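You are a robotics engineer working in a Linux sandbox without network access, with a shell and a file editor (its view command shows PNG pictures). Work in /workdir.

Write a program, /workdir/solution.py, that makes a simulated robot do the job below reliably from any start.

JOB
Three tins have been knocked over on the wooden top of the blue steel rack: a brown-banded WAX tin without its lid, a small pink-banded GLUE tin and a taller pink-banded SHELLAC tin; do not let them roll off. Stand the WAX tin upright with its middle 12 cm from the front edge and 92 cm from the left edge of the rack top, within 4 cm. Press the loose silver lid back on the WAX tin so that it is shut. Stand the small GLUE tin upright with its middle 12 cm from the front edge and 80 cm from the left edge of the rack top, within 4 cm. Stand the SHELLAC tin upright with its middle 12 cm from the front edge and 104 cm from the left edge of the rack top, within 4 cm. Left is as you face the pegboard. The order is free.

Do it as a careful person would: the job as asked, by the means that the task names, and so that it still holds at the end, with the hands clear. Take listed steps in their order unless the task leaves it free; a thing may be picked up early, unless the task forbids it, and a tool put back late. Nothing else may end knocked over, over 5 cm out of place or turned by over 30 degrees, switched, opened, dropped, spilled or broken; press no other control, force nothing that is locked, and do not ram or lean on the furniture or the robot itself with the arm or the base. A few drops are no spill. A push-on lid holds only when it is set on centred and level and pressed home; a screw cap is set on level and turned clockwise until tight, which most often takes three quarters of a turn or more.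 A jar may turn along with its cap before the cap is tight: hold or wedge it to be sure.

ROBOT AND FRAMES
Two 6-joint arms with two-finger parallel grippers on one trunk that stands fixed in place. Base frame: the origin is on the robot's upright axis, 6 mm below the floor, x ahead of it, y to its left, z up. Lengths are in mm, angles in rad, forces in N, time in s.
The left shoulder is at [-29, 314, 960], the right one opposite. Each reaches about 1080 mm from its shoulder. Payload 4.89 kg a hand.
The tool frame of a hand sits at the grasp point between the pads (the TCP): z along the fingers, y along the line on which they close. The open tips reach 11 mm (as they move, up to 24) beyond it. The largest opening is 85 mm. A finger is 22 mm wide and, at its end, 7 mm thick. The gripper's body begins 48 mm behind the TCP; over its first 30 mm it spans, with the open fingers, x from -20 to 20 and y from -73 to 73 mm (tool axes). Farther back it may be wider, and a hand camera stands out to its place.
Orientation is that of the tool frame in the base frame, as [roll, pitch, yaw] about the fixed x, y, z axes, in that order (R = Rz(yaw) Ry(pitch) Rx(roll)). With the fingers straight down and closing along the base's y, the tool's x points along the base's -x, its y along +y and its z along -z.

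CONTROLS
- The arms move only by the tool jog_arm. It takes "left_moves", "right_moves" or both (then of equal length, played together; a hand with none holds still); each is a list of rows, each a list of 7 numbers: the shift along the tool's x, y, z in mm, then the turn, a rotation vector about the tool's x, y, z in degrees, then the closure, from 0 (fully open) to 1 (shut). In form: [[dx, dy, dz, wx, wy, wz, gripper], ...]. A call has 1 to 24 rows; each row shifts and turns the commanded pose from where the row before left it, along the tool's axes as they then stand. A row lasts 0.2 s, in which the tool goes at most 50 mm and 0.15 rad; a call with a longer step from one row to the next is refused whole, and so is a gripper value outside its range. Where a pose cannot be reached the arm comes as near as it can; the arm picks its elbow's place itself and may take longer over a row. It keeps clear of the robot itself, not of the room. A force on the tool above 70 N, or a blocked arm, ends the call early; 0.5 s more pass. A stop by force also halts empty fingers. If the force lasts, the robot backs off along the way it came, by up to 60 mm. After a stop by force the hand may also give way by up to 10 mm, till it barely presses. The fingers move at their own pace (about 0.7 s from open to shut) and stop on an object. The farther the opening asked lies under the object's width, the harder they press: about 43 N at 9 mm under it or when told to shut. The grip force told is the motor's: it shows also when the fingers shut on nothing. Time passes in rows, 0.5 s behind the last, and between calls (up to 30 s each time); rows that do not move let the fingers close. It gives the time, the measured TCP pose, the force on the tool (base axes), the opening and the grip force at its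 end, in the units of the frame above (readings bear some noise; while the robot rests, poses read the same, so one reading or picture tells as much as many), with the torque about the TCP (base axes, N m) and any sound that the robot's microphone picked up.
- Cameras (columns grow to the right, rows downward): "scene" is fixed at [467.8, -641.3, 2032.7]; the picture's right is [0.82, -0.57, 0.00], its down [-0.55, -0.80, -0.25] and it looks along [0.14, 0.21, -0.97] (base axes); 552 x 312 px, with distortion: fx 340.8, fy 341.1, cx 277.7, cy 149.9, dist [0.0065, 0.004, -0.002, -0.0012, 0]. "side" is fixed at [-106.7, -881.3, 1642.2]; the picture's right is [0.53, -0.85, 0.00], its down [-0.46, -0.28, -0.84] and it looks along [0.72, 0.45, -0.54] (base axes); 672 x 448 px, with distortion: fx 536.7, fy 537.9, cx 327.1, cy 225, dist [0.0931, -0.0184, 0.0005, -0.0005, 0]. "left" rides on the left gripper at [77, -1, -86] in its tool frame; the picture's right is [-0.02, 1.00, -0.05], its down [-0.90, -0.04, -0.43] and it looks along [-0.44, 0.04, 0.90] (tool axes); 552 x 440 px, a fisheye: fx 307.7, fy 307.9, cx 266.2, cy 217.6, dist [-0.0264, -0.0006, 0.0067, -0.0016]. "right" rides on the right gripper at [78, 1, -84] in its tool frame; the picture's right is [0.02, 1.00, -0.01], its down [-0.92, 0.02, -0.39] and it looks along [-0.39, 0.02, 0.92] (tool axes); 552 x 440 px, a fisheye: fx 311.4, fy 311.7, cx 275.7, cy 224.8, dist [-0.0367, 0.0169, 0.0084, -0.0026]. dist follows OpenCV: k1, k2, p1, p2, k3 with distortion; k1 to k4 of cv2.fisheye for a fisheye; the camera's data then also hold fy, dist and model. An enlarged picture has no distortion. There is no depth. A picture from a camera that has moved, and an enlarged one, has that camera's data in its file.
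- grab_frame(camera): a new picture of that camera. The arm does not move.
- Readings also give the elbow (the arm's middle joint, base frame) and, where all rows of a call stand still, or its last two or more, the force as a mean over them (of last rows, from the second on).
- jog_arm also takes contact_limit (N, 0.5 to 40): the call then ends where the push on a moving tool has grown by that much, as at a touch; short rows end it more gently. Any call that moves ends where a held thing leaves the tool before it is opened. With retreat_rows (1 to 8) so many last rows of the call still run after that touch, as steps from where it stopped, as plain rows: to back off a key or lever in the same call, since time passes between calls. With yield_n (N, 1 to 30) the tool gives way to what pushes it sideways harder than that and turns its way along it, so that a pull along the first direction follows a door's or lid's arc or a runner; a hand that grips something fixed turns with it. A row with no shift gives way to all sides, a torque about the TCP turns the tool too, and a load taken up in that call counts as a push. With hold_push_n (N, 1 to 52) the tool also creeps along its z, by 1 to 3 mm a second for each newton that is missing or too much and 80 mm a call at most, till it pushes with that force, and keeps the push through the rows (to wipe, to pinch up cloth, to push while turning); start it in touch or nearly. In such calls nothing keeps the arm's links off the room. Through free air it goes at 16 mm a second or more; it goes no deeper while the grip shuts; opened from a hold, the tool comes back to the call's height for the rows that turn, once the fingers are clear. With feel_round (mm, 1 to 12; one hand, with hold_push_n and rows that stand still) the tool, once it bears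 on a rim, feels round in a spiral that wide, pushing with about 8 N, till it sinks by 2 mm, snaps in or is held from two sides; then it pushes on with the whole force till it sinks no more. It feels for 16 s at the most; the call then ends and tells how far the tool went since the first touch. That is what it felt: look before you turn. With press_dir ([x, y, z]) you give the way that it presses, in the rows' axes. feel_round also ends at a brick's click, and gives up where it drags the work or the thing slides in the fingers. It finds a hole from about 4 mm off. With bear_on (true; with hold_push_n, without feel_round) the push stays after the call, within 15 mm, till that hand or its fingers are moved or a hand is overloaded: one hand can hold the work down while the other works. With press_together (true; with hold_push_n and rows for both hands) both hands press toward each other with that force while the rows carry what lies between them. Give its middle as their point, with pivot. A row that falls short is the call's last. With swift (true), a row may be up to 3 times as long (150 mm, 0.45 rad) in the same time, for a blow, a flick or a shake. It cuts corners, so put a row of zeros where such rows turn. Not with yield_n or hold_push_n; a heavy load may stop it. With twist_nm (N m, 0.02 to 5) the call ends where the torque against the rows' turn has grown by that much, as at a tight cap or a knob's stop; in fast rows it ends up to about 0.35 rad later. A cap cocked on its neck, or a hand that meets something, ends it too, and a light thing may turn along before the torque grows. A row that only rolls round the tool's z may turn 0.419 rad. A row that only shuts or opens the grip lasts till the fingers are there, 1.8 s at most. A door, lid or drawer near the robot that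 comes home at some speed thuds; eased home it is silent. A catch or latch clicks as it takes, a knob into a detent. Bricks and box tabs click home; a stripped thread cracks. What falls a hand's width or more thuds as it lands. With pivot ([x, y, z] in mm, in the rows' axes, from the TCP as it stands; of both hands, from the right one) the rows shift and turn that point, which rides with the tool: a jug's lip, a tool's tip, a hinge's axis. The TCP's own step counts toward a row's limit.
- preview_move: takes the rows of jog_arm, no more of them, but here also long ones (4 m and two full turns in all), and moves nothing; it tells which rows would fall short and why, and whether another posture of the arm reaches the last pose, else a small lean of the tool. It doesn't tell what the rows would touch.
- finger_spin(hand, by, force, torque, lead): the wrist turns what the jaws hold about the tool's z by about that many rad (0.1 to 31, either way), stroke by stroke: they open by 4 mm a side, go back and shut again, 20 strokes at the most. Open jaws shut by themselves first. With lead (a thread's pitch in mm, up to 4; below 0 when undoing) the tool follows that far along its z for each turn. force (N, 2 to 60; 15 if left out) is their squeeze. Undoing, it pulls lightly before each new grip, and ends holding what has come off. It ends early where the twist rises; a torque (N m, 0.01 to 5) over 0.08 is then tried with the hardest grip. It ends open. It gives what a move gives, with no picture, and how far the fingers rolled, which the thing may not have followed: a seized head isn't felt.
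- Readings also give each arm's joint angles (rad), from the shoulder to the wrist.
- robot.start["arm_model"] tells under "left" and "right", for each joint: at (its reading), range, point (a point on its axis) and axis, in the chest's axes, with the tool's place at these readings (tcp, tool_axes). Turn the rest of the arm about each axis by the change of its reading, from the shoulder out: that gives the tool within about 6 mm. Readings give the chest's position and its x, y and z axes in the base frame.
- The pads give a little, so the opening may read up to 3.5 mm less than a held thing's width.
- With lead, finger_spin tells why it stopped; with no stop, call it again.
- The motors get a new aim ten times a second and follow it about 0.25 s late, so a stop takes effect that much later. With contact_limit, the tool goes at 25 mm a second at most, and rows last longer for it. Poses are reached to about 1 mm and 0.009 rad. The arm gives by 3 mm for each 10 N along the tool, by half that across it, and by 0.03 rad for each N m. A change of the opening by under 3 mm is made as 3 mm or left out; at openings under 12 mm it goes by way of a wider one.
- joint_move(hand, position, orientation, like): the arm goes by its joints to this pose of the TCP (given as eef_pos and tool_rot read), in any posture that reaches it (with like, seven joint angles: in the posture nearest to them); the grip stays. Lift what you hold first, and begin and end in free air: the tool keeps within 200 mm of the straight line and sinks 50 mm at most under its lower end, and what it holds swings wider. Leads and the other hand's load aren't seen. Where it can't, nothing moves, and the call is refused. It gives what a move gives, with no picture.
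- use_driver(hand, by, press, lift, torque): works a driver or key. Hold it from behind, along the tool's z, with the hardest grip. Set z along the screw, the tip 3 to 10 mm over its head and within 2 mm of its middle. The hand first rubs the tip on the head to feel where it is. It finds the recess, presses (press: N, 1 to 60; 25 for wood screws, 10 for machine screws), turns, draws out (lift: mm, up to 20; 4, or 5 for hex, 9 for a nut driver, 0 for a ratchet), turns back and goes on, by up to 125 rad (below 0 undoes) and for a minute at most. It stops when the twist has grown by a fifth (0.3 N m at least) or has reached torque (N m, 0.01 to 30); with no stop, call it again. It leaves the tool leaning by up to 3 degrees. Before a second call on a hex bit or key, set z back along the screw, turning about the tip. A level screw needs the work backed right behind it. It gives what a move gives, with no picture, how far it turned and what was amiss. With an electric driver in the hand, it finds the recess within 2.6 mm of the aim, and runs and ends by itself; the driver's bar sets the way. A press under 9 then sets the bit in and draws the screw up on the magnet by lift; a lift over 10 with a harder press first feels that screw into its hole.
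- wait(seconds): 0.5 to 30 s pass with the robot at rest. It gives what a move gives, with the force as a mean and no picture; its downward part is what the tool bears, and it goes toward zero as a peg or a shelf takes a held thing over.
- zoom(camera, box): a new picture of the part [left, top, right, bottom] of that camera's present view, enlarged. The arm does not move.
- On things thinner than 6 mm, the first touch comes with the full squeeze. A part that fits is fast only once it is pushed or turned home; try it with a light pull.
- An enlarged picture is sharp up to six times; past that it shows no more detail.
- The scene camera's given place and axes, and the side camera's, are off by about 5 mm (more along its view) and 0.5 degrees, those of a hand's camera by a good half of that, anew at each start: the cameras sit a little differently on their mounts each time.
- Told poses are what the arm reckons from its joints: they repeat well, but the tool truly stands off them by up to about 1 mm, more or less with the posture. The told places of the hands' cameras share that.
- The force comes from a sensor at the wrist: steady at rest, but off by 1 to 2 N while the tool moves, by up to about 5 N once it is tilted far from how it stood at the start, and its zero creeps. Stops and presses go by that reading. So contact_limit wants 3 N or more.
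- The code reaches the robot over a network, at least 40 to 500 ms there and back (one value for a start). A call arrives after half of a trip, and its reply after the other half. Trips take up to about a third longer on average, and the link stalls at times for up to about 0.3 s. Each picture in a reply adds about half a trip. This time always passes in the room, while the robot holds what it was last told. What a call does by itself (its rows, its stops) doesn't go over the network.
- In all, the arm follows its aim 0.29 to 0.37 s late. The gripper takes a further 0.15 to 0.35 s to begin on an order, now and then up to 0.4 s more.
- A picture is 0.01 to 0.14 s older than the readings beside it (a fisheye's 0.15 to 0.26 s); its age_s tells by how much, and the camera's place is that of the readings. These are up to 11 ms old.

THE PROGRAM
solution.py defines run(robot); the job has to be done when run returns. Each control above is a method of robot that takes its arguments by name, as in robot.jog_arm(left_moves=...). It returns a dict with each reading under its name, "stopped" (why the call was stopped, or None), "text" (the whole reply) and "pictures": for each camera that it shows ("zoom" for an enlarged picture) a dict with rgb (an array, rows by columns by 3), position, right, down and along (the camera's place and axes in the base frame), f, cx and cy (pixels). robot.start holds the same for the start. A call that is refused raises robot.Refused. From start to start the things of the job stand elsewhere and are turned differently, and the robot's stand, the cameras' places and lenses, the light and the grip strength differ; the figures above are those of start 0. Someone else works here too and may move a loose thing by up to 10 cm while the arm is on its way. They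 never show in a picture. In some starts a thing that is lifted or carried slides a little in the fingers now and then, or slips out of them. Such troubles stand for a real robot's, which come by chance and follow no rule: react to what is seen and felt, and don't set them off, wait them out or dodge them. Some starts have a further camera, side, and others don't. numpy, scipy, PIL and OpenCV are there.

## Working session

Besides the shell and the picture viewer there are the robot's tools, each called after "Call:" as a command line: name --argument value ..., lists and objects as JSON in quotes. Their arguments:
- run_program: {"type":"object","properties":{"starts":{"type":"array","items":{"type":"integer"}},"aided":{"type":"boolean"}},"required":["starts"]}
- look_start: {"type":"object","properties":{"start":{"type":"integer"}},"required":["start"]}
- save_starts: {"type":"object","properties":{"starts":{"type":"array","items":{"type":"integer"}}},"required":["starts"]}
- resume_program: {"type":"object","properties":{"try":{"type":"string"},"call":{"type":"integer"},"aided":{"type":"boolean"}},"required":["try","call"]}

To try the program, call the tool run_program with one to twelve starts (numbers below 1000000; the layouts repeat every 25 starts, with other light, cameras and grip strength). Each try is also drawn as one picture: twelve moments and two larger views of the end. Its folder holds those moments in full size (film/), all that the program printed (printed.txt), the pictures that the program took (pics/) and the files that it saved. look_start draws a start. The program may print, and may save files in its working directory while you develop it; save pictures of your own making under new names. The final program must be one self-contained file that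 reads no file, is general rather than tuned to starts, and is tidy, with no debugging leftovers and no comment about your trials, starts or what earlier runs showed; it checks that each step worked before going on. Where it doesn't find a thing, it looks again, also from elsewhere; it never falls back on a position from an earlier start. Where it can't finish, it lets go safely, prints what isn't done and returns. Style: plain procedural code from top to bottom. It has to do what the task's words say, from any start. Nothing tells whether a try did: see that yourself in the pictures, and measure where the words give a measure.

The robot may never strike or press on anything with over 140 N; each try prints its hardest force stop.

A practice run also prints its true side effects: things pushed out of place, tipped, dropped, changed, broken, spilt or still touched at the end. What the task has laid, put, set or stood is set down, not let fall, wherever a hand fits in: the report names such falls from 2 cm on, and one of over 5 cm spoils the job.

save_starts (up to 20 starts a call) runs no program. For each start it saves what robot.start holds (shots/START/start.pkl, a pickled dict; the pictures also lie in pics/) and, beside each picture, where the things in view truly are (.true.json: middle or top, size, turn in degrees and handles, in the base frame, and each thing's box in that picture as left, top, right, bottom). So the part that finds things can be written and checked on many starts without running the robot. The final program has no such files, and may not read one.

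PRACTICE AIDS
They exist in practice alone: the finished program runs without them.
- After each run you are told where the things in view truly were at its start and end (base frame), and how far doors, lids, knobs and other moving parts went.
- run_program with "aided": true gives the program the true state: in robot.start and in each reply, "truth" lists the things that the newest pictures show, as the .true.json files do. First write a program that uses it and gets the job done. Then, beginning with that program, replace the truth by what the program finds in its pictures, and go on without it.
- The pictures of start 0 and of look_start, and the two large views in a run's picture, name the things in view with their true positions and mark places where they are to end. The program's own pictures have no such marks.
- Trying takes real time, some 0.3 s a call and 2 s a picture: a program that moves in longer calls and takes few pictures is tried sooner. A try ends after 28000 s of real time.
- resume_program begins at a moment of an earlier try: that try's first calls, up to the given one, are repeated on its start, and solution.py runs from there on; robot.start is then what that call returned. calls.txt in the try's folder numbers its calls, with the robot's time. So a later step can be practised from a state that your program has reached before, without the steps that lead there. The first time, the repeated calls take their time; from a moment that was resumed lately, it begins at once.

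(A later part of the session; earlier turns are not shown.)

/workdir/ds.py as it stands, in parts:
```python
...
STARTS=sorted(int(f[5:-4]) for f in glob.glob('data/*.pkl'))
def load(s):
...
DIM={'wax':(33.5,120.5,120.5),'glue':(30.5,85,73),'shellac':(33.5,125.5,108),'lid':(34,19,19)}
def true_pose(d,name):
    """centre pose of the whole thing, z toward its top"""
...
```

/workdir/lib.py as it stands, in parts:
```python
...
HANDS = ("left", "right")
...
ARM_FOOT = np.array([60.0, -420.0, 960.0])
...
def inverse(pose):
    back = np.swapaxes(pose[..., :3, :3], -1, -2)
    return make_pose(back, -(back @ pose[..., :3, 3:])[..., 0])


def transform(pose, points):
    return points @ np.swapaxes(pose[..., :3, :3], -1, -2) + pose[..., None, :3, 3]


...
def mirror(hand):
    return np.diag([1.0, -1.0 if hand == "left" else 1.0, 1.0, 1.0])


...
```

```bash
cd /workdir && cat src/70_find.py dev/collect.py ds.py t_find.py t_rack.py
```

```text
# ---------------------------------------------------------------- finding the things

def side_patch(radius, low, high, rings):
    """Points on a band round a cylinder, in rows of place, normal and area."""
    angles, levels = grid(np.linspace(0, 2 * np.pi, 12, endpoint=False), (np.arange(rings) + 0.5) / rings).T
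    out = arm_plane(angles + levels)[0]
    area = np.full(len(out), 2 * np.pi * radius * (high - low) / len(out))
    return np.column_stack([radius * out + np.outer(low + levels * (high - low), Z), out, area])


def end_patch(radius, z):
    index = np.arange(14)
    places = radius * np.sqrt((index + 0.5) / 14)[:, None] * arm_plane(2.4 * index)[0] + z * Z
    return np.column_stack([places, np.tile(np.sign(z) * Z, (14, 1)), np.full(14, np.pi * radius ** 2 / 14)])


def appearance(name, lidded=False):
    """A tin or the lid: its solid, and its surface as patches with the materials that they show."""
    if name == "lid":
        half, rings = LID_HEIGHT / 2, ()
        radius = LID_RADIUS
        patches = [(np.vstack([end_patch(radius, half), side_patch(radius, -half, half, 1)]), "metal")]
    else:
        radius, height, body, band, top = TINS[name]
        if lidded and name == "wax":
            height, top = height + LID_HEIGHT, "metal"
        half = height / 2
        rings = tuple(body * np.array([0.08, 0.41, 0.92]) - half)
        patches = [(side_patch(radius, rings[0], rings[1], 3), band),
                   (side_patch(radius, rings[1], rings[2], 3), "paper"),
                   (np.vstack([side_patch(radius, rings[2], half, 1), end_patch(radius, -half)]), "metal"),
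                   (end_patch(radius, half), top)]
    return dict(cylinder(np.eye(4), radius, 2 * half), rings=rings), patches


def evidence_maps(view, explained):
    """For each material, how much each pixel speaks for it; nothing where a found thing shows."""
    shows = view["is"]
    weight = view["free"].copy()
    for solid in explained:
        weight *= 1 - silhouette(view, solid)
    against = 0.6 * shows["wood"] + 0.4 * shows["carton"] + 0.4
    for_it = {"metal": shows["metal"] + 0.8 * shows["paper"], "pink": shows["pink"] + 0.15 * shows["paper"],
              "paper": shows["paper"] + 0.8 * shows["metal"] + 0.4 * shows["blue"],
              "brown": shows["brown"] + 0.3 * shows["carton"], "yellow": shows["yellow"]}
    maps = {name: weight * (1.4 * value - against) for name, value in for_it.items()}
    on_top = silhouette(view, box(np.eye(4), [0, 0, -1], [RACK_LENGTH, RACK_DEPTH - 10, 0]))
    maps["carton"] = weight * (on_top * shows["carton"] - shows["wood"] - shows["blue"] - 0.15)
    maps["around"] = weight * -(shows["metal"] + shows["paper"])
    return maps


def silhouette(view, solid):
    """1 where a solid shows in a view."""
    half = solid["half"]
    if len(half) == 2:
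        angles, levels = grid(np.linspace(0, 2 * np.pi, 24), (-1, 1)).T
        pieces = [half[0] * arm_plane(angles)[0] + np.outer(levels * half[1], Z)]
    else:
        cuts = np.linspace(-1, 1, int(half[0] / 30) + 2)
        pieces = [grid(pair, (-1, 0, 1), (-1, 1)) * half for pair in zip(cuts, cuts[1:])]
    mask = np.zeros_like(view["free"])
    for piece in pieces:
        cv2.fillConvexPoly(mask, cv2.convexHull(np.int32(project(view, transform(solid["pose"], piece)))), 1)
    return mask


def surface_evidence(views, maps, patches, poses):
    """How much of a surface's area in sight (mm2) agrees with the views, and that whole area.

    The poses may also stretch the surface. Both results are means over the views, nearer ones first.
    """
    stretch = np.linalg.norm(poses[:, :3, :3], axis=1)
    agreeing, whole, weights = 0, 0, 1e-3
    for view, evidence in zip(views, maps):
        to_eye = view["pose"][:3, 3] - poses[:, :3, 3]
        weight = sample(view["free"], project(view, poses[:, :3, 3])) * np.minimum(1, 2.5e5 / dot(to_eye, to_eye))
        if not weight.any():
            continue
        local_eye = (unit(to_eye)[:, None] @ poses[:, :3, :3])[:, 0] / stretch ** 2 * stretch.prod(-1)[:, None]
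        for patch, material in patches:
            area = np.maximum(local_eye @ patch[:, 3:6].T, 0) * patch[:, 6] * weight[:, None]
            agreeing = agreeing + dot(area, sample(evidence[material], project(view, transform(poses, patch[:, :3]))))
            whole = whole + area.sum(-1) * (material != "around")
        weights = weights + weight
    return agreeing / (weights + 0.3) + np.zeros(len(poses)), whole / (weights + 0.3) + np.ones(len(poses))


def find_carton(views, explained):
    maps = [evidence_maps(view, explained) for view in views]
    cells = grid(*[np.linspace(-0.875, 0.875, 8)] * 2)
    faces = []
    for axis, side in ((2, 1), (0, -1), (0, 1), (1, -1), (1, 1)):
        spots = cells if axis == 2 else cells[::3]
        faces.append(np.column_stack([np.insert(spots, axis, side, 1), np.insert(0 * spots, axis, side, 1),
                                      np.full(len(spots), 4 / len(spots))]))

    def poses(values):
        halves = np.clip(values[:, 3:], [85, 68, 38], [115, 92, 53])
        return make_pose(turn(Z, values[:, 2]) * halves[:, None], np.column_stack([values[:, :2], halves[:, 2]]))

    def score(values):
        return surface_evidence(views, maps, [(np.vstack(faces), "carton")], poses(values))[0]

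    tries = grid(np.arange(100, RACK_LENGTH - 80, 25), np.arange(60, 280, 25), (-0.8, -0.4, 0, 0.4, 0.8), [100], [80], [45])
    best, area = climb(score, tries[score(tries).argmax()], [15, 15, 0.2, 8, 8, 3], rounds=10)
    if area < 4000:
        return None
    pose = poses(best[None])[0]
    half = np.linalg.norm(pose[:3, :3], axis=0)
    return box(make_pose(turn(Z, best[2]), pose[:3, 3]), -half, half, 2)


def find_candles(views, explained):
    patches = [(np.vstack([side_patch(1, -1, 1, 6), end_patch(1, 1)]), "yellow")]

    def poses(values):
        halves = np.clip(values[:, [2, 2, 3]], [35, 35, 38], [46, 46, 75])
        return make_pose(np.eye(3) * halves[:, None], np.column_stack([values[:, :2], halves[:, 2]]))

    def score(values):
        """What a candle there would add, less twice what speaks against it."""
        return (surface_evidence(views, maps, patches, poses(values))[0]
                + 2 * surface_evidence(views, doubts, patches, poses(values))[0])

    candles = []
    tries = grid(np.arange(40, RACK_LENGTH, 20), np.arange(30, 330, 20), [40], (45, 65))
    while len(candles) < 5:
        maps = [evidence_maps(view, explained + candles) for view in views]
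        doubts = [{"yellow": np.minimum(evidence["yellow"], 0)} for evidence in maps]
        best, area = climb(score, tries[score(tries).argmax()], [12, 12, 2, 8])
        if area < 1000:
            break
        pose = poses(best[None])[0]
        candles.append(cylinder(shift(pose[:3, 3]), pose[0, 0], 2 * pose[2, 2], 3))
    return candles


def resting_poses(solid, values):
    """Poses of a cylinder from rows of x, y, heading, lean (0 upright) and the height it rests on."""
    x, y, heading, lean, floor = values.T
    radius, half = solid["half"]
    z = floor + radius * np.abs(np.sin(lean)) + half * np.abs(np.cos(lean))
    return make_pose(turn(Z, heading) @ turn(Y, lean), np.column_stack([x, y, z]))


def search_thing(views, maps, name, lidded, carton, others):
    """The likeliest place of a tin or the lid, standing or lying on the top or on the carton."""
    solid, patches = appearance(name, lidded)
    stances = [(0, 0)]
    if name == "lid":
        ring = side_patch(LID_RADIUS + 14, -LID_HEIGHT / 2, 0, 2)
        ring[:, 3:6] = Z
        patches = patches + [(ring, "around")]
    else:
        stances += [(0, np.pi)] + [(heading, np.pi / 2) for heading in np.arange(16) * np.pi / 8]
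    spots = grid(np.arange(20, RACK_LENGTH, 12), np.arange(4, RACK_DEPTH - 30, 12), [0])
    if carton:
        spots[distance_to(carton, spots + 30 * Z) < 0, 2] = 2 * carton["half"][2]
    middles = spots + min(solid["half"]) * Z
    bare = sum(sample(view["is"]["wood"] + view["is"]["yellow"], project(view, middles)) for view in views)
    spots = spots[bare < 0.45 * sum(sample(view["free"], project(view, middles)) for view in views)]
    tries = np.array([(x, y, *stance, floor) for x, y, floor in spots for stance in stances])
    if len(tries) == 0:
        return dict(solid, area=0.0, share=0.0)

    def score(values):
        poses = resting_poses(solid, values)
        area = surface_evidence(views, maps, patches, poses)[0]
        for other in others:
            area -= 100 * np.maximum(0, min(solid["half"]) - 8 - distance_to(other, poses[:, :3, 3]))
        return area

    scores = score(tries)
    seeds = [tries[tries[:, 3] == lean][scores[tries[:, 3] == lean].argmax()] for lean in np.unique(tries[:, 3])]
    best, area = max((climb(score, seed, [7, 7, 0.2, 0, 3 * (seed[4] > 0)], 5, 80) for seed in seeds),
                     key=lambda result: result[1])
    pose = resting_poses(solid, best[None])
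    return dict(solid, pose=pose[0], area=area, share=area / surface_evidence(views, maps, patches, pose)[1][0])


def is_upright(solid):
    return solid["pose"][2, 2] > 0.95


def is_lying(solid):
    return abs(solid["pose"][2, 2]) < 0.5


def underside(solid):
    upward = abs(solid["pose"][2, 2])
    return solid["pose"][2, 3] - solid["half"] @ [np.sqrt(max(0.0, 1 - upward ** 2)), upward]


def refit(views, solid, others, height_slack=0.0):
    """Fit a resting tin or lid to the edges in the views."""
    slack = [25, 25, height_slack, 0, 0, 0.3 * is_lying(solid), 0, 0]
    return fit_edges(views, solid, cylinder_outline, slack, others)


def find_things(views, lidded):
    """Everything on the rack top, by name."""
    for view in views:
        label_materials(view, [])
    carton = find_carton(views, [])
    things, wanted = {}, list(TINS) + ([] if lidded else ["lid"])
    while wanted:
        maps = [evidence_maps(view, things.values()) for view in views]
        others = list(things.values()) + ([carton] if carton else [])
        found = {name: search_thing(views, maps, name, lidded, carton, others)
                 for name in wanted if name != "lid" or len(wanted) == 1}
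        name = max(found, key=lambda key: found[key]["area"])
        wanted.remove(name)
        if found[name]["share"] > 0.2:
            things[name] = found[name]
    for number, candle in enumerate(find_candles(views, list(things.values()))):
        things[f"candle {number}"] = candle
    if carton:
        slack = [12, 12, 0, 0, 0, 0.15, 0.08, 0.08, 0.08]
        things["carton"] = fit_edges(views, carton, box_outline, slack, list(things.values()), (14, 9, 6, 4))
    for name, solid in things.items():
        others = [other for other in things.values() if other is not solid]
        if name.startswith("candle"):
            things[name] = fit_edges(views, solid, cylinder_outline, [12, 12, 0, 0, 0, 0, 0.08, 0.12], others)
        elif name != "carton":
            things[name] = refit(views, solid, others, 8)
    return things
def run(robot):
    import pickle
    st=robot.start
    r=[t for t in st['truth'] if t['name']=='steel rack top'][0]
    R=turn(Z,np.radians(r['yaw'])); rack=make_pose(R,np.array(r['top'])-R@[845,180,0])
    job=dict(robot=robot,state=st,rack=np.eye(4),opening={h:85. for h in HANDS},things={})
    job['mount']={h:inverse(tool_now(job,h))@camera_pose(st['pictures'][h]) for h in HANDS}
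    job['rack']=rack
    job['things']['unseen']=box(np.eye(4),[0,0,0],[1690,360,230])
    out=[]
    print(park(job,'right'))
    for eye,target in [((150,-150,420),(150,100,0)),((480,-110,420),(600,130,30)),((700,40,470),(720,120,30)),((880,-130,400),(820,130,30)),((1080,30,450),(1150,120,0)),((1300,-110,400),(1280,130,0))]:
        c={h:viewing_pose(job,h,eye,np.array(target)) for h in HANDS}
        h='left' if eye[0]<600 else 'right' if eye[0]>800 else min(HANDS,key=lambda h:np.linalg.norm(transform(inverse(rack)@mirror(h),ARM_FOOT[None])[0]-eye))
        a=park(job,other_hand(h))
        P,cost=viewing_pose(job,h,eye,np.array(target))
        ok=cost<1e9 and travel(job,h,P)
        print(h[0],int(a and ok),round(min(cost,9999)),end='; ')
        r=robot.grab_frame(camera=h); out.append((h,r['pictures'][h],tool_now(job,h),r['truth']))
    park(job,'right'); robot.grab_frame(camera='right'); pickle.dump(dict(start=st,rack=rack,views=out),open('views.pkl','wb'))
import pickle,glob,numpy as np
from lib import *
STARTS=sorted(int(f[5:-4]) for f in glob.glob('data/*.pkl'))
def load(s):
    d=pickle.load(open(f'data/{s}.pkl','rb')); rack=d['rack']; T={}
    yaw0=np.degrees(np.arctan2(rack[1,0],rack[0,0]))
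    for tl in [d['start']['truth']]+[v[3] for v in d['views']]:
        for t in tl:
            if 'centre' in t:
                t=dict(t); t['c']=transform(inverse(rack),np.array([t['centre']]))[0]
                if 'yaw' in t: t['ryaw']=t['yaw']-yaw0
                if t['c'][2]<200 and t['c'][2]>0: T[t['name']+(str(t['size'][2]) if 'candle' in t['name'] else '')]=t
    d['T']=T
    return d
DIM={'wax':(33.5,120.5,120.5),'glue':(30.5,85,73),'shellac':(33.5,125.5,108),'lid':(34,19,19)}
def true_pose(d,name):
    """centre pose of the whole thing, z toward its top"""
    T=d['T']; t=T['wax tin lid' if name=='lid' else name+' tin']; r,H,Hb=DIM[name]
    if t['tilt']<10: ax=Z
    else:
        a=np.radians(t['ryaw']); c=[np.array([np.cos(a+k*np.pi/2),np.sin(a+k*np.pi/2),0]) for k in range(4)]
        hint=T[name+' tin lid']['c']-t['c'] if name!='wax' and name+' tin lid' in T else (X if name!='shellac' else -X)
        ax=max(c,key=lambda v:v@hint)
    return make_pose(frame(ax,np.array([.3,.5,.1])),t['c']+ax*(H-Hb)/2)
def state_of(h,Tb,st):
    st=dict(st); st[h+'_eef_pos']=Tb[:3,3]; st[h+'_tool_rot']=Rotation.from_matrix(Tb[:3,:3]).as_euler('xyz'); return st
def setup(d,cal=True):
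    st=d['start']; job=dict(state=st,rack=np.eye(4),opening={h:85. for h in HANDS},things={})
    job['told']={h:inverse(tool_now(job,h))@camera_pose(st['pictures'][h]) for h in HANDS}
    job['mount']={h:find_mount(job,h,st['pictures'][h]) for h in HANDS} if cal else job['told']
    return job
def survey_views(job,d):
    vs=[]
    for h,p,tool,_ in d['views']:
        job['state']=state_of(h,d['rack']@tool,d['start']); vs.append(make_view(job,p,h))
    return vs
COL=dict(wood=(150,190,215),metal=(110,110,110),paper=(255,255,255),pink=(200,0,255),brown=(0,30,120),carton=(0,160,0),yellow=(0,240,240),blue=(255,60,0))
def classimg(v):
    return np.uint8(sum(v['is'][k][...,None]*np.array(c) for k,c in COL.items()))
np.set_printoptions(suppress=True,linewidth=200)
from ds import *
import time,sys
def locate(d):
    job=setup(d); st=d['start']
    vs=[make_view(job,st['pictures'][c],c if c in HANDS else None) for c in ('left','right','scene')]
    move_rack(job,vs,find_front_edge(vs)); move_rack(job,vs,shift(find_left_end(vs,np.arange(-1600.,400,8))*X))
    vs=survey_views(job,d); refine_rack(job,vs); return job,vs
def draw(v,things):
    im=v['rgb'][:,:,::-1].copy()
    for n,s in things.items():
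        eye=transform(inverse(s['pose']),v['pose'][None,:3,3])[0]
        e=(cylinder_outline if len(s['half'])==2 else box_outline)(s,eye)
        for q in project(v,transform(s['pose'],e[:,:3])): cv2.circle(im,tuple(np.int32(q*8)),6,(0,255,0),-1,cv2.LINE_AA,3)
    return im[::-1,::-1]
if __name__=='__main__':
  for s in [int(a) for a in sys.argv[1:]] or STARTS:
    d=load(s); job,vs=locate(d); t0=time.time(); th=find_things(vs,False); M=inverse(d['rack'])@job['rack']
    job['things']=th; job['state']=d['start']; pickle.dump(job,open(f'/tmp/job{s}.pkl','wb'))
    o=f"{s:2d} {time.time()-t0:.0f}s "
    for n in DIM:
        if n not in th: o+=f'{n} MISSING '; continue
        P=M@th[n]['pose']; Q=true_pose(d,n); e=(P-Q)[:3,3]
        o+=f"{n[0]} {np.hypot(*e[:2]):.1f},{e[2]:.1f},{np.degrees(np.arccos(min(1,P[:3,2]@Q[:3,2]))):.0f}° {th[n]['share']:.2f}/{th[n]['match']:.2f} | "
    c=th.get('carton'); t=d['T']['wicks box']
    if c: P=M@c['pose']; o+=f"box {np.linalg.norm(P[:3,3]-t['c']):.0f} {np.int32(2*c['half']-t['size'])} {np.degrees(np.arctan2(P[1,0],P[0,0]))-t['ryaw']:.0f}° "
    cs=[v for k,v in th.items() if 'candle' in k]; o+=f'n{len(cs)}'
    for k,t in d['T'].items():
        if 'candle' in k:
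            c=min(cs,key=lambda c:np.linalg.norm((M@c['pose'])[:3,3]-t['c'])); o+=f" {np.linalg.norm((M@c['pose'])[:3,3]-t['c']):.0f}"
    print(o,flush=True)
from ds import *
import time; np.set_printoptions(suppress=True)
offs=[];errs=[];rep=[]
for s in STARTS:
    d=load(s); t0=time.time(); job=setup(d); st=d['start']
    offs+=[(job['mount'][h]-job['told'][h])[:3,3] for h in HANDS]
    vs=[make_view(job,st['pictures'][c],c if c in HANDS else None) for c in ('left','right','scene')]
    move_rack(job,vs,find_front_edge(vs))
    move_rack(job,vs,shift(find_left_end(vs,np.arange(-1600.,400,8))*X))
    def err():
        E=inverse(d['rack']@shift([845,180,0]))@job['rack']@shift([845,180,0]); return np.r_[E[:3,3],np.degrees(E[1,0])].round(1)
    def mg():
        import lib; D=lib.DBG; k=D.argmax(); return round(float(D[k]),1),round(float(D[np.abs(np.arange(len(D))-k)>10].max()),1)
    m0=mg(); e0=err(); vs=survey_views(job,d); m=refine_rack(job,vs); errs.append(err())
    for h,p,tool,_ in d['views']:
        job['state']=state_of(h,d['rack']@tool,st); rep.append((find_mount(job,h,p)-job['mount'][h])[:3,3])
    print(s,e0,err(),round(m,2),m0,mg(),np.abs(rep[-6:]).max().round(1),round(time.time()-t0,1))
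print(np.mean(offs,0),np.std(offs,0),np.mean(errs,0),np.std(errs,0),np.std(rep,0))
```

View /workdir/start0/pics/000_side.png

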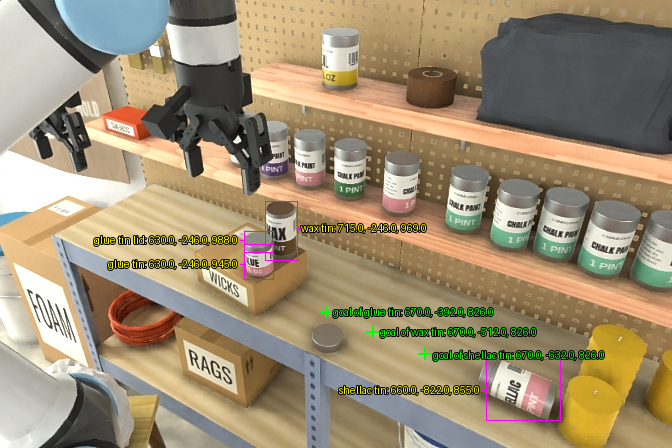

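```bash
cd /workdir && python t_find.py 2>&1 | tail -30; cat > /tmp/tt.py <<'E'
import sys; sys.path.insert(0,'/workdir')
from ds import *
for s in STARTS:
    d=load(s); o=f'{s:2d} yaw {np.degrees(np.arctan2(d["rack"][1,0],d["rack"][0,0])):.0f} '
    for n in DIM:
        P=true_pose(d,n); o+=f"{n[0]} {np.int32(P[:3,3])} "+('' if P[2,2]>.9 else f"L{np.degrees(np.arctan2(P[1,2],P[0,2])):.0f} ")
    o+=' feet '+str([np.int32(transform(inverse(d['rack'])@mirror(h),ARM_FOOT[None])[0]).tolist() for h in HANDS])
    print(o)
E
python /tmp/tt.py
```

```text
 0 3s w 1.4,3.0,0° 0.62/0.76 | g 0.8,2.8,0° 0.76/0.86 | s 2.1,-1.2,4° 0.72/0.86 | l 1.6,0.2,0° 0.75/0.95 | box 3 [-2 -8  2] 1° n3 1 3
 1 3s w 1.2,-0.4,0° 0.60/0.77 | g 1.5,0.3,0° 0.76/0.86 | s 3.5,2.4,0° 0.75/0.79 | l 2.8,-2.6,0° 0.74/0.93 | box 4 [ 0 -2  1] -0° n3 4 4
 2 4s w 2.3,-2.5,2° 0.65/0.74 | g 4.2,1.1,0° 0.71/0.81 | s 3.6,0.1,0° 0.56/0.75 | l 1.4,-1.0,0° 0.74/0.76 | box 3 [ 2 -1 -5] -1° n3 1 6
 3 4s w 638.9,-93.8,180° 0.55/0.18 | g 2.2,-0.4,0° 0.70/0.85 | s 2.9,-0.7,0° 0.59/0.84 | l 1.1,-2.4,0° 0.67/0.91 | box 3 [-1 -1 -1] 0° n3 3
 4 4s w 1.3,0.8,0° 0.47/0.76 | g 4.0,3.3,0° 0.74/0.81 | s 3.5,1.8,0° 0.57/0.74 | l 3.9,0.8,0° 0.58/0.77 | box 5 [ 1  0 -1] 1° n3 3 3 5
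 5 5s w 1039.7,-117.7,90° 0.45/0.42 | g 1.4,0.9,0° 0.63/0.87 | s 4.7,2.1,0° 0.51/0.87 | l 2.5,1.0,0° 0.62/0.91 | box 7 [-10  -6  -7] 2° n3 4 5
 6 4s w 0.5,1.1,0° 0.43/0.75 | g 2.0,-1.5,0° 0.77/0.84 | s 2.3,0.7,0° 0.66/0.85 | l 4.2,-2.4,0° 0.66/0.84 | box 6 [-15  -5   0] 1° n3 3
 7 4s w 2.2,1.8,0° 0.58/0.77 | g 2.1,0.2,0° 0.78/0.86 | s 0.6,-1.6,0° 0.74/0.78 | l 3.0,-1.9,0° 0.77/0.89 | box 3 [-1 -2  1] -0° n3 3 4
 8 4s w 0.6,2.3,0° 0.56/0.78 | g 0.2,1.1,0° 0.74/0.88 | s 0.8,0.6,0° 0.64/0.82 | l 1.0,0.4,0° 0.68/0.88 | box 1 [-1 -5  2] -1° n3 3 1
 9 5s w 1.4,-0.3,0° 0.56/0.87 | g 0.9,-0.5,0° 0.80/0.89 | s 2.0,-1.4,0° 0.66/0.85 | l 2.1,-1.1,0° 0.72/0.94 | box 9 [-11 -12   1] 1° n3 8 3
10 5s w 0.5,3.5,0° 0.51/0.85 | g 0.4,2.0,0° 0.78/0.88 | s 1.8,1.7,0° 0.61/0.84 | l 0.7,0.7,0° 0.81/0.92 | box 15 [-30  -8   0] 1° n3 1 1
11 4s w 1.8,2.9,0° 0.57/0.74 | g 1.8,1.8,0° 0.75/0.79 | s 1.7,0.3,1° 0.84/0.86 | l 1.6,-0.8,0° 0.76/0.84 | box 7 [ -6 -11   0] 1° n4 2
12 4s w 2.9,5.1,0° 0.49/0.73 | g 1.7,1.9,0° 0.81/0.86 | s 0.8,1.2,2° 0.85/0.82 | l 3.1,0.0,0° 0.77/0.91 | box 6 [-15 -10   0] 0° n3 1
13 4s w 3.5,-2.3,2° 0.59/0.80 | g 2.2,-1.5,2° 0.53/0.93 | s 2.2,-0.0,0° 0.70/0.87 | l 3.0,-1.9,0° 0.74/0.92 | box 3 [ 0 -1  2] 0° n3 3 5
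14 4s w 1.6,-2.9,1° 0.66/0.76 | g 2.1,-2.1,0° 0.65/0.89 | s 2.3,0.2,0° 0.66/0.80 | l 2.5,-2.1,0° 0.70/0.96 | box 4 [-1 -2  0] 0° n3 4 4
15 4s w 2.1,2.8,0° 0.68/0.77 | g 1.2,5.7,0° 0.60/0.83 | s 2.0,-0.9,0° 0.73/0.82 | l 1.2,2.3,0° 0.78/0.94 | box 5 [-9  1 -2] 1° n3 4
16 4s w 1.9,0.6,0° 0.47/0.80 | g 2.2,1.8,0° 0.58/0.80 | s 2.7,1.4,0° 0.72/0.83 | l 2.4,-0.1,0° 0.72/0.92 | box 16 [ -1 -35   1] -0° n3 3 3
17 6s w 285.2,-96.5,180° 0.47/0.19 | g 327.3,-99.6,0° 0.30/0.27 | s 2.7,3.3,0° 0.66/0.81 | l 2.9,0.7,0° 0.58/0.94 | n3 2 3
18 4s w 0.6,-1.5,0° 0.53/0.82 | g 3.4,-3.9,1° 0.87/0.91 | s 1.8,-3.2,0° 0.31/0.81 | l 2.7,-1.7,0° 0.70/0.76 | box 5 [ -1 -10   0] -1° n3 3 4
19 4s w 1.3,-3.9,1° 0.58/0.81 | g 1.8,-3.2,0° 0.85/0.91 | s 1.9,-0.5,0° 0.70/0.86 | l 1.3,-1.5,0° 0.76/0.91 | box 5 [ 0 -6  0] -0° n3 3 2
21 4s w 4.0,2.9,1° 0.73/0.74 | g 2.6,3.3,0° 0.57/0.82 | s 2.4,-1.8,0° 0.64/0.76 | l 3.2,3.3,0° 0.75/0.81 | box 4 [-1 -2  1] 0° n3 2 3
22 3s w 1.4,-5.2,0° 0.35/0.67 | g 13.8,-15.6,0° 0.43/0.51 | s 3.4,2.8,0° 0.66/0.79 | l 4.2,-2.3,0° 0.73/0.87 | box 26 [-40   3 -24] 1° n3 3
23 4s w 3.3,4.3,0° 0.53/0.75 | g 2.6,1.0,0° 0.83/0.76 | s 1.2,0.5,0° 0.75/0.73 | l 2.9,2.3,0° 0.73/0.88 | box 13 [ -6 -30  -1] 0° n3 1 1
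24 4s w 3.9,1.8,0° 0.54/0.78 | g 4.0,1.6,0° 0.78/0.86 | s 2.3,2.0,0° 0.54/0.79 | l 5.0,-0.6,0° 0.68/0.91 | box 5 [-3 -3  4] 0° n3 3 4
45 7s w 619.2,-119.3,90° 0.65/0.24 | g 335.2,-105.8,90° 0.56/0.17 | s 1000.7,-32.8,90° 0.58/0.17 | l 2.0,-0.4,0° 0.73/0.90 | n3 4
 0 yaw -90 w [657 165 148] g [657  80 130] s [1224  110   34] L176 l [853  50  10]  feet [[-9, -489, 139], [830, -490, 139]]
 1 yaw -95 w [656 163 150] g [657  78 132] s [1364  113   62] l [853  49  10]  feet [[9, -527, 152], [846, -454, 152]]
 2 yaw -45 w [748 190  33] L17 g [656  78  43] s [1144  110   62] l [854  49  10]  feet [[166, -233, 151], [760, -827, 151]]
 3 yaw -46 w [619 160 152] g [612  76 134] s [1296  107   62] l [852  50   9]  feet [[178, -193, 141], [783, -776, 141]]
 4 yaw -43 w [656 162  61] g [656  77  43] s [1126  111   62] l [853  48  10]  feet [[145, -209, 155], [718, -823, 155]]
 5 yaw -43 w [660 176 152] g [654  84 135] s [1154  110   62] l [853  48   9]  feet [[144, -219, 154], [716, -833, 154]]
 6 yaw -91 w [660 180 154] g [676 100 137] s [1187  188   62] l [853  50  10]  feet [[-42, -475, 145], [797, -460, 145]]
 7 yaw -83 w [647 165 146] g [650  79 129] s [1350  104   62] l [852  49   9]  feet [[23, -421, 143], [857, -523, 143]]
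 8 yaw -51 w [656 163 145] g [656  77 128] s [1237  110   62] l [853  48   9]  feet [[115, -235, 152], [767, -763, 152]]
 9 yaw -52 w [619 193 146] g [645 114 128] s [1306  109   62] l [853  49  10]  feet [[78, -211, 140], [740, -729, 140]]
10 yaw -45 w [642 170 147] g [639  95 130] s [1279  109   62] l [853  49  10]  feet [[183, -201, 143], [777, -795, 143]]
11 yaw -50 w [656 164 148] g [656  79 131] s [1279   46   34] L-153 l [852  49  10]  feet [[119, -234, 147], [763, -774, 147]]
12 yaw -96 w [619 193 146] g [632 102 128] s [1108  176   32] L-174 l [853  49   9]  feet [[-69, -533, 151], [765, -445, 151]]
13 yaw -92 w [726 159  33] L-1 g [684  72  29] L1 s [1244  128   33] L162 l [852  50   9]  feet [[-47, -503, 148], [791, -474, 148]]
14 yaw -90 w [731 137  34] L-0 g [720  63  31] L-9 s [1291  108   62] l [852  49  10]  feet [[15, -479, 140], [855, -480, 140]]
15 yaw -49 w [720 129  33] L-18 g [652  66  42] s [1321  109   62] l [853  49   9]  feet [[136, -233, 146], [770, -784, 146]]
16 yaw -92 w [655 165  61] g [654  81  43] s [1364  105   62] l [851  49  10]  feet [[-23, -488, 136], [816, -459, 136]]
17 yaw -49 w [636 173 157] g [643  87 139] s [1221  110   61] l [853  49   9]  feet [[119, -223, 137], [752, -774, 137]]
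18 yaw -47 w [655 164 144] g [641  24  30] L-86 s [1187  161   62] l [851  49   9]  feet [[107, -208, 147], [722, -781, 147]]
19 yaw -94 w [724 194  34] L-1 g [686  21  31] L-3 s [1339  106   62] l [852  49  10]  feet [[-43, -526, 140], [794, -468, 140]]
21 yaw -45 w [731 130  32] L-7 g [654  77  42] s [1249  107   62] l [852  49   9]  feet [[185, -230, 142], [779, -824, 142]]
22 yaw -92 w [616 179 157] g [632 101 140] s [1354  109   62] l [853  50  10]  feet [[-49, -506, 146], [789, -477, 146]]
23 yaw -49 w [602 173 153] g [622 101 136] s [1294  112   62] l [853  49  10]  feet [[83, -216, 148], [717, -767, 148]]
24 yaw -86 w [624 158 144] g [626  73 126] s [1187  144   61] l [851  50   9]  feet [[-31, -440, 139], [806, -498, 139]]
45 yaw -39 w [642 150 150] g [636  67 133] s [1187  144   61] l [852  49   9]  feet [[198, -181, 144], [727, -834, 144]]
```

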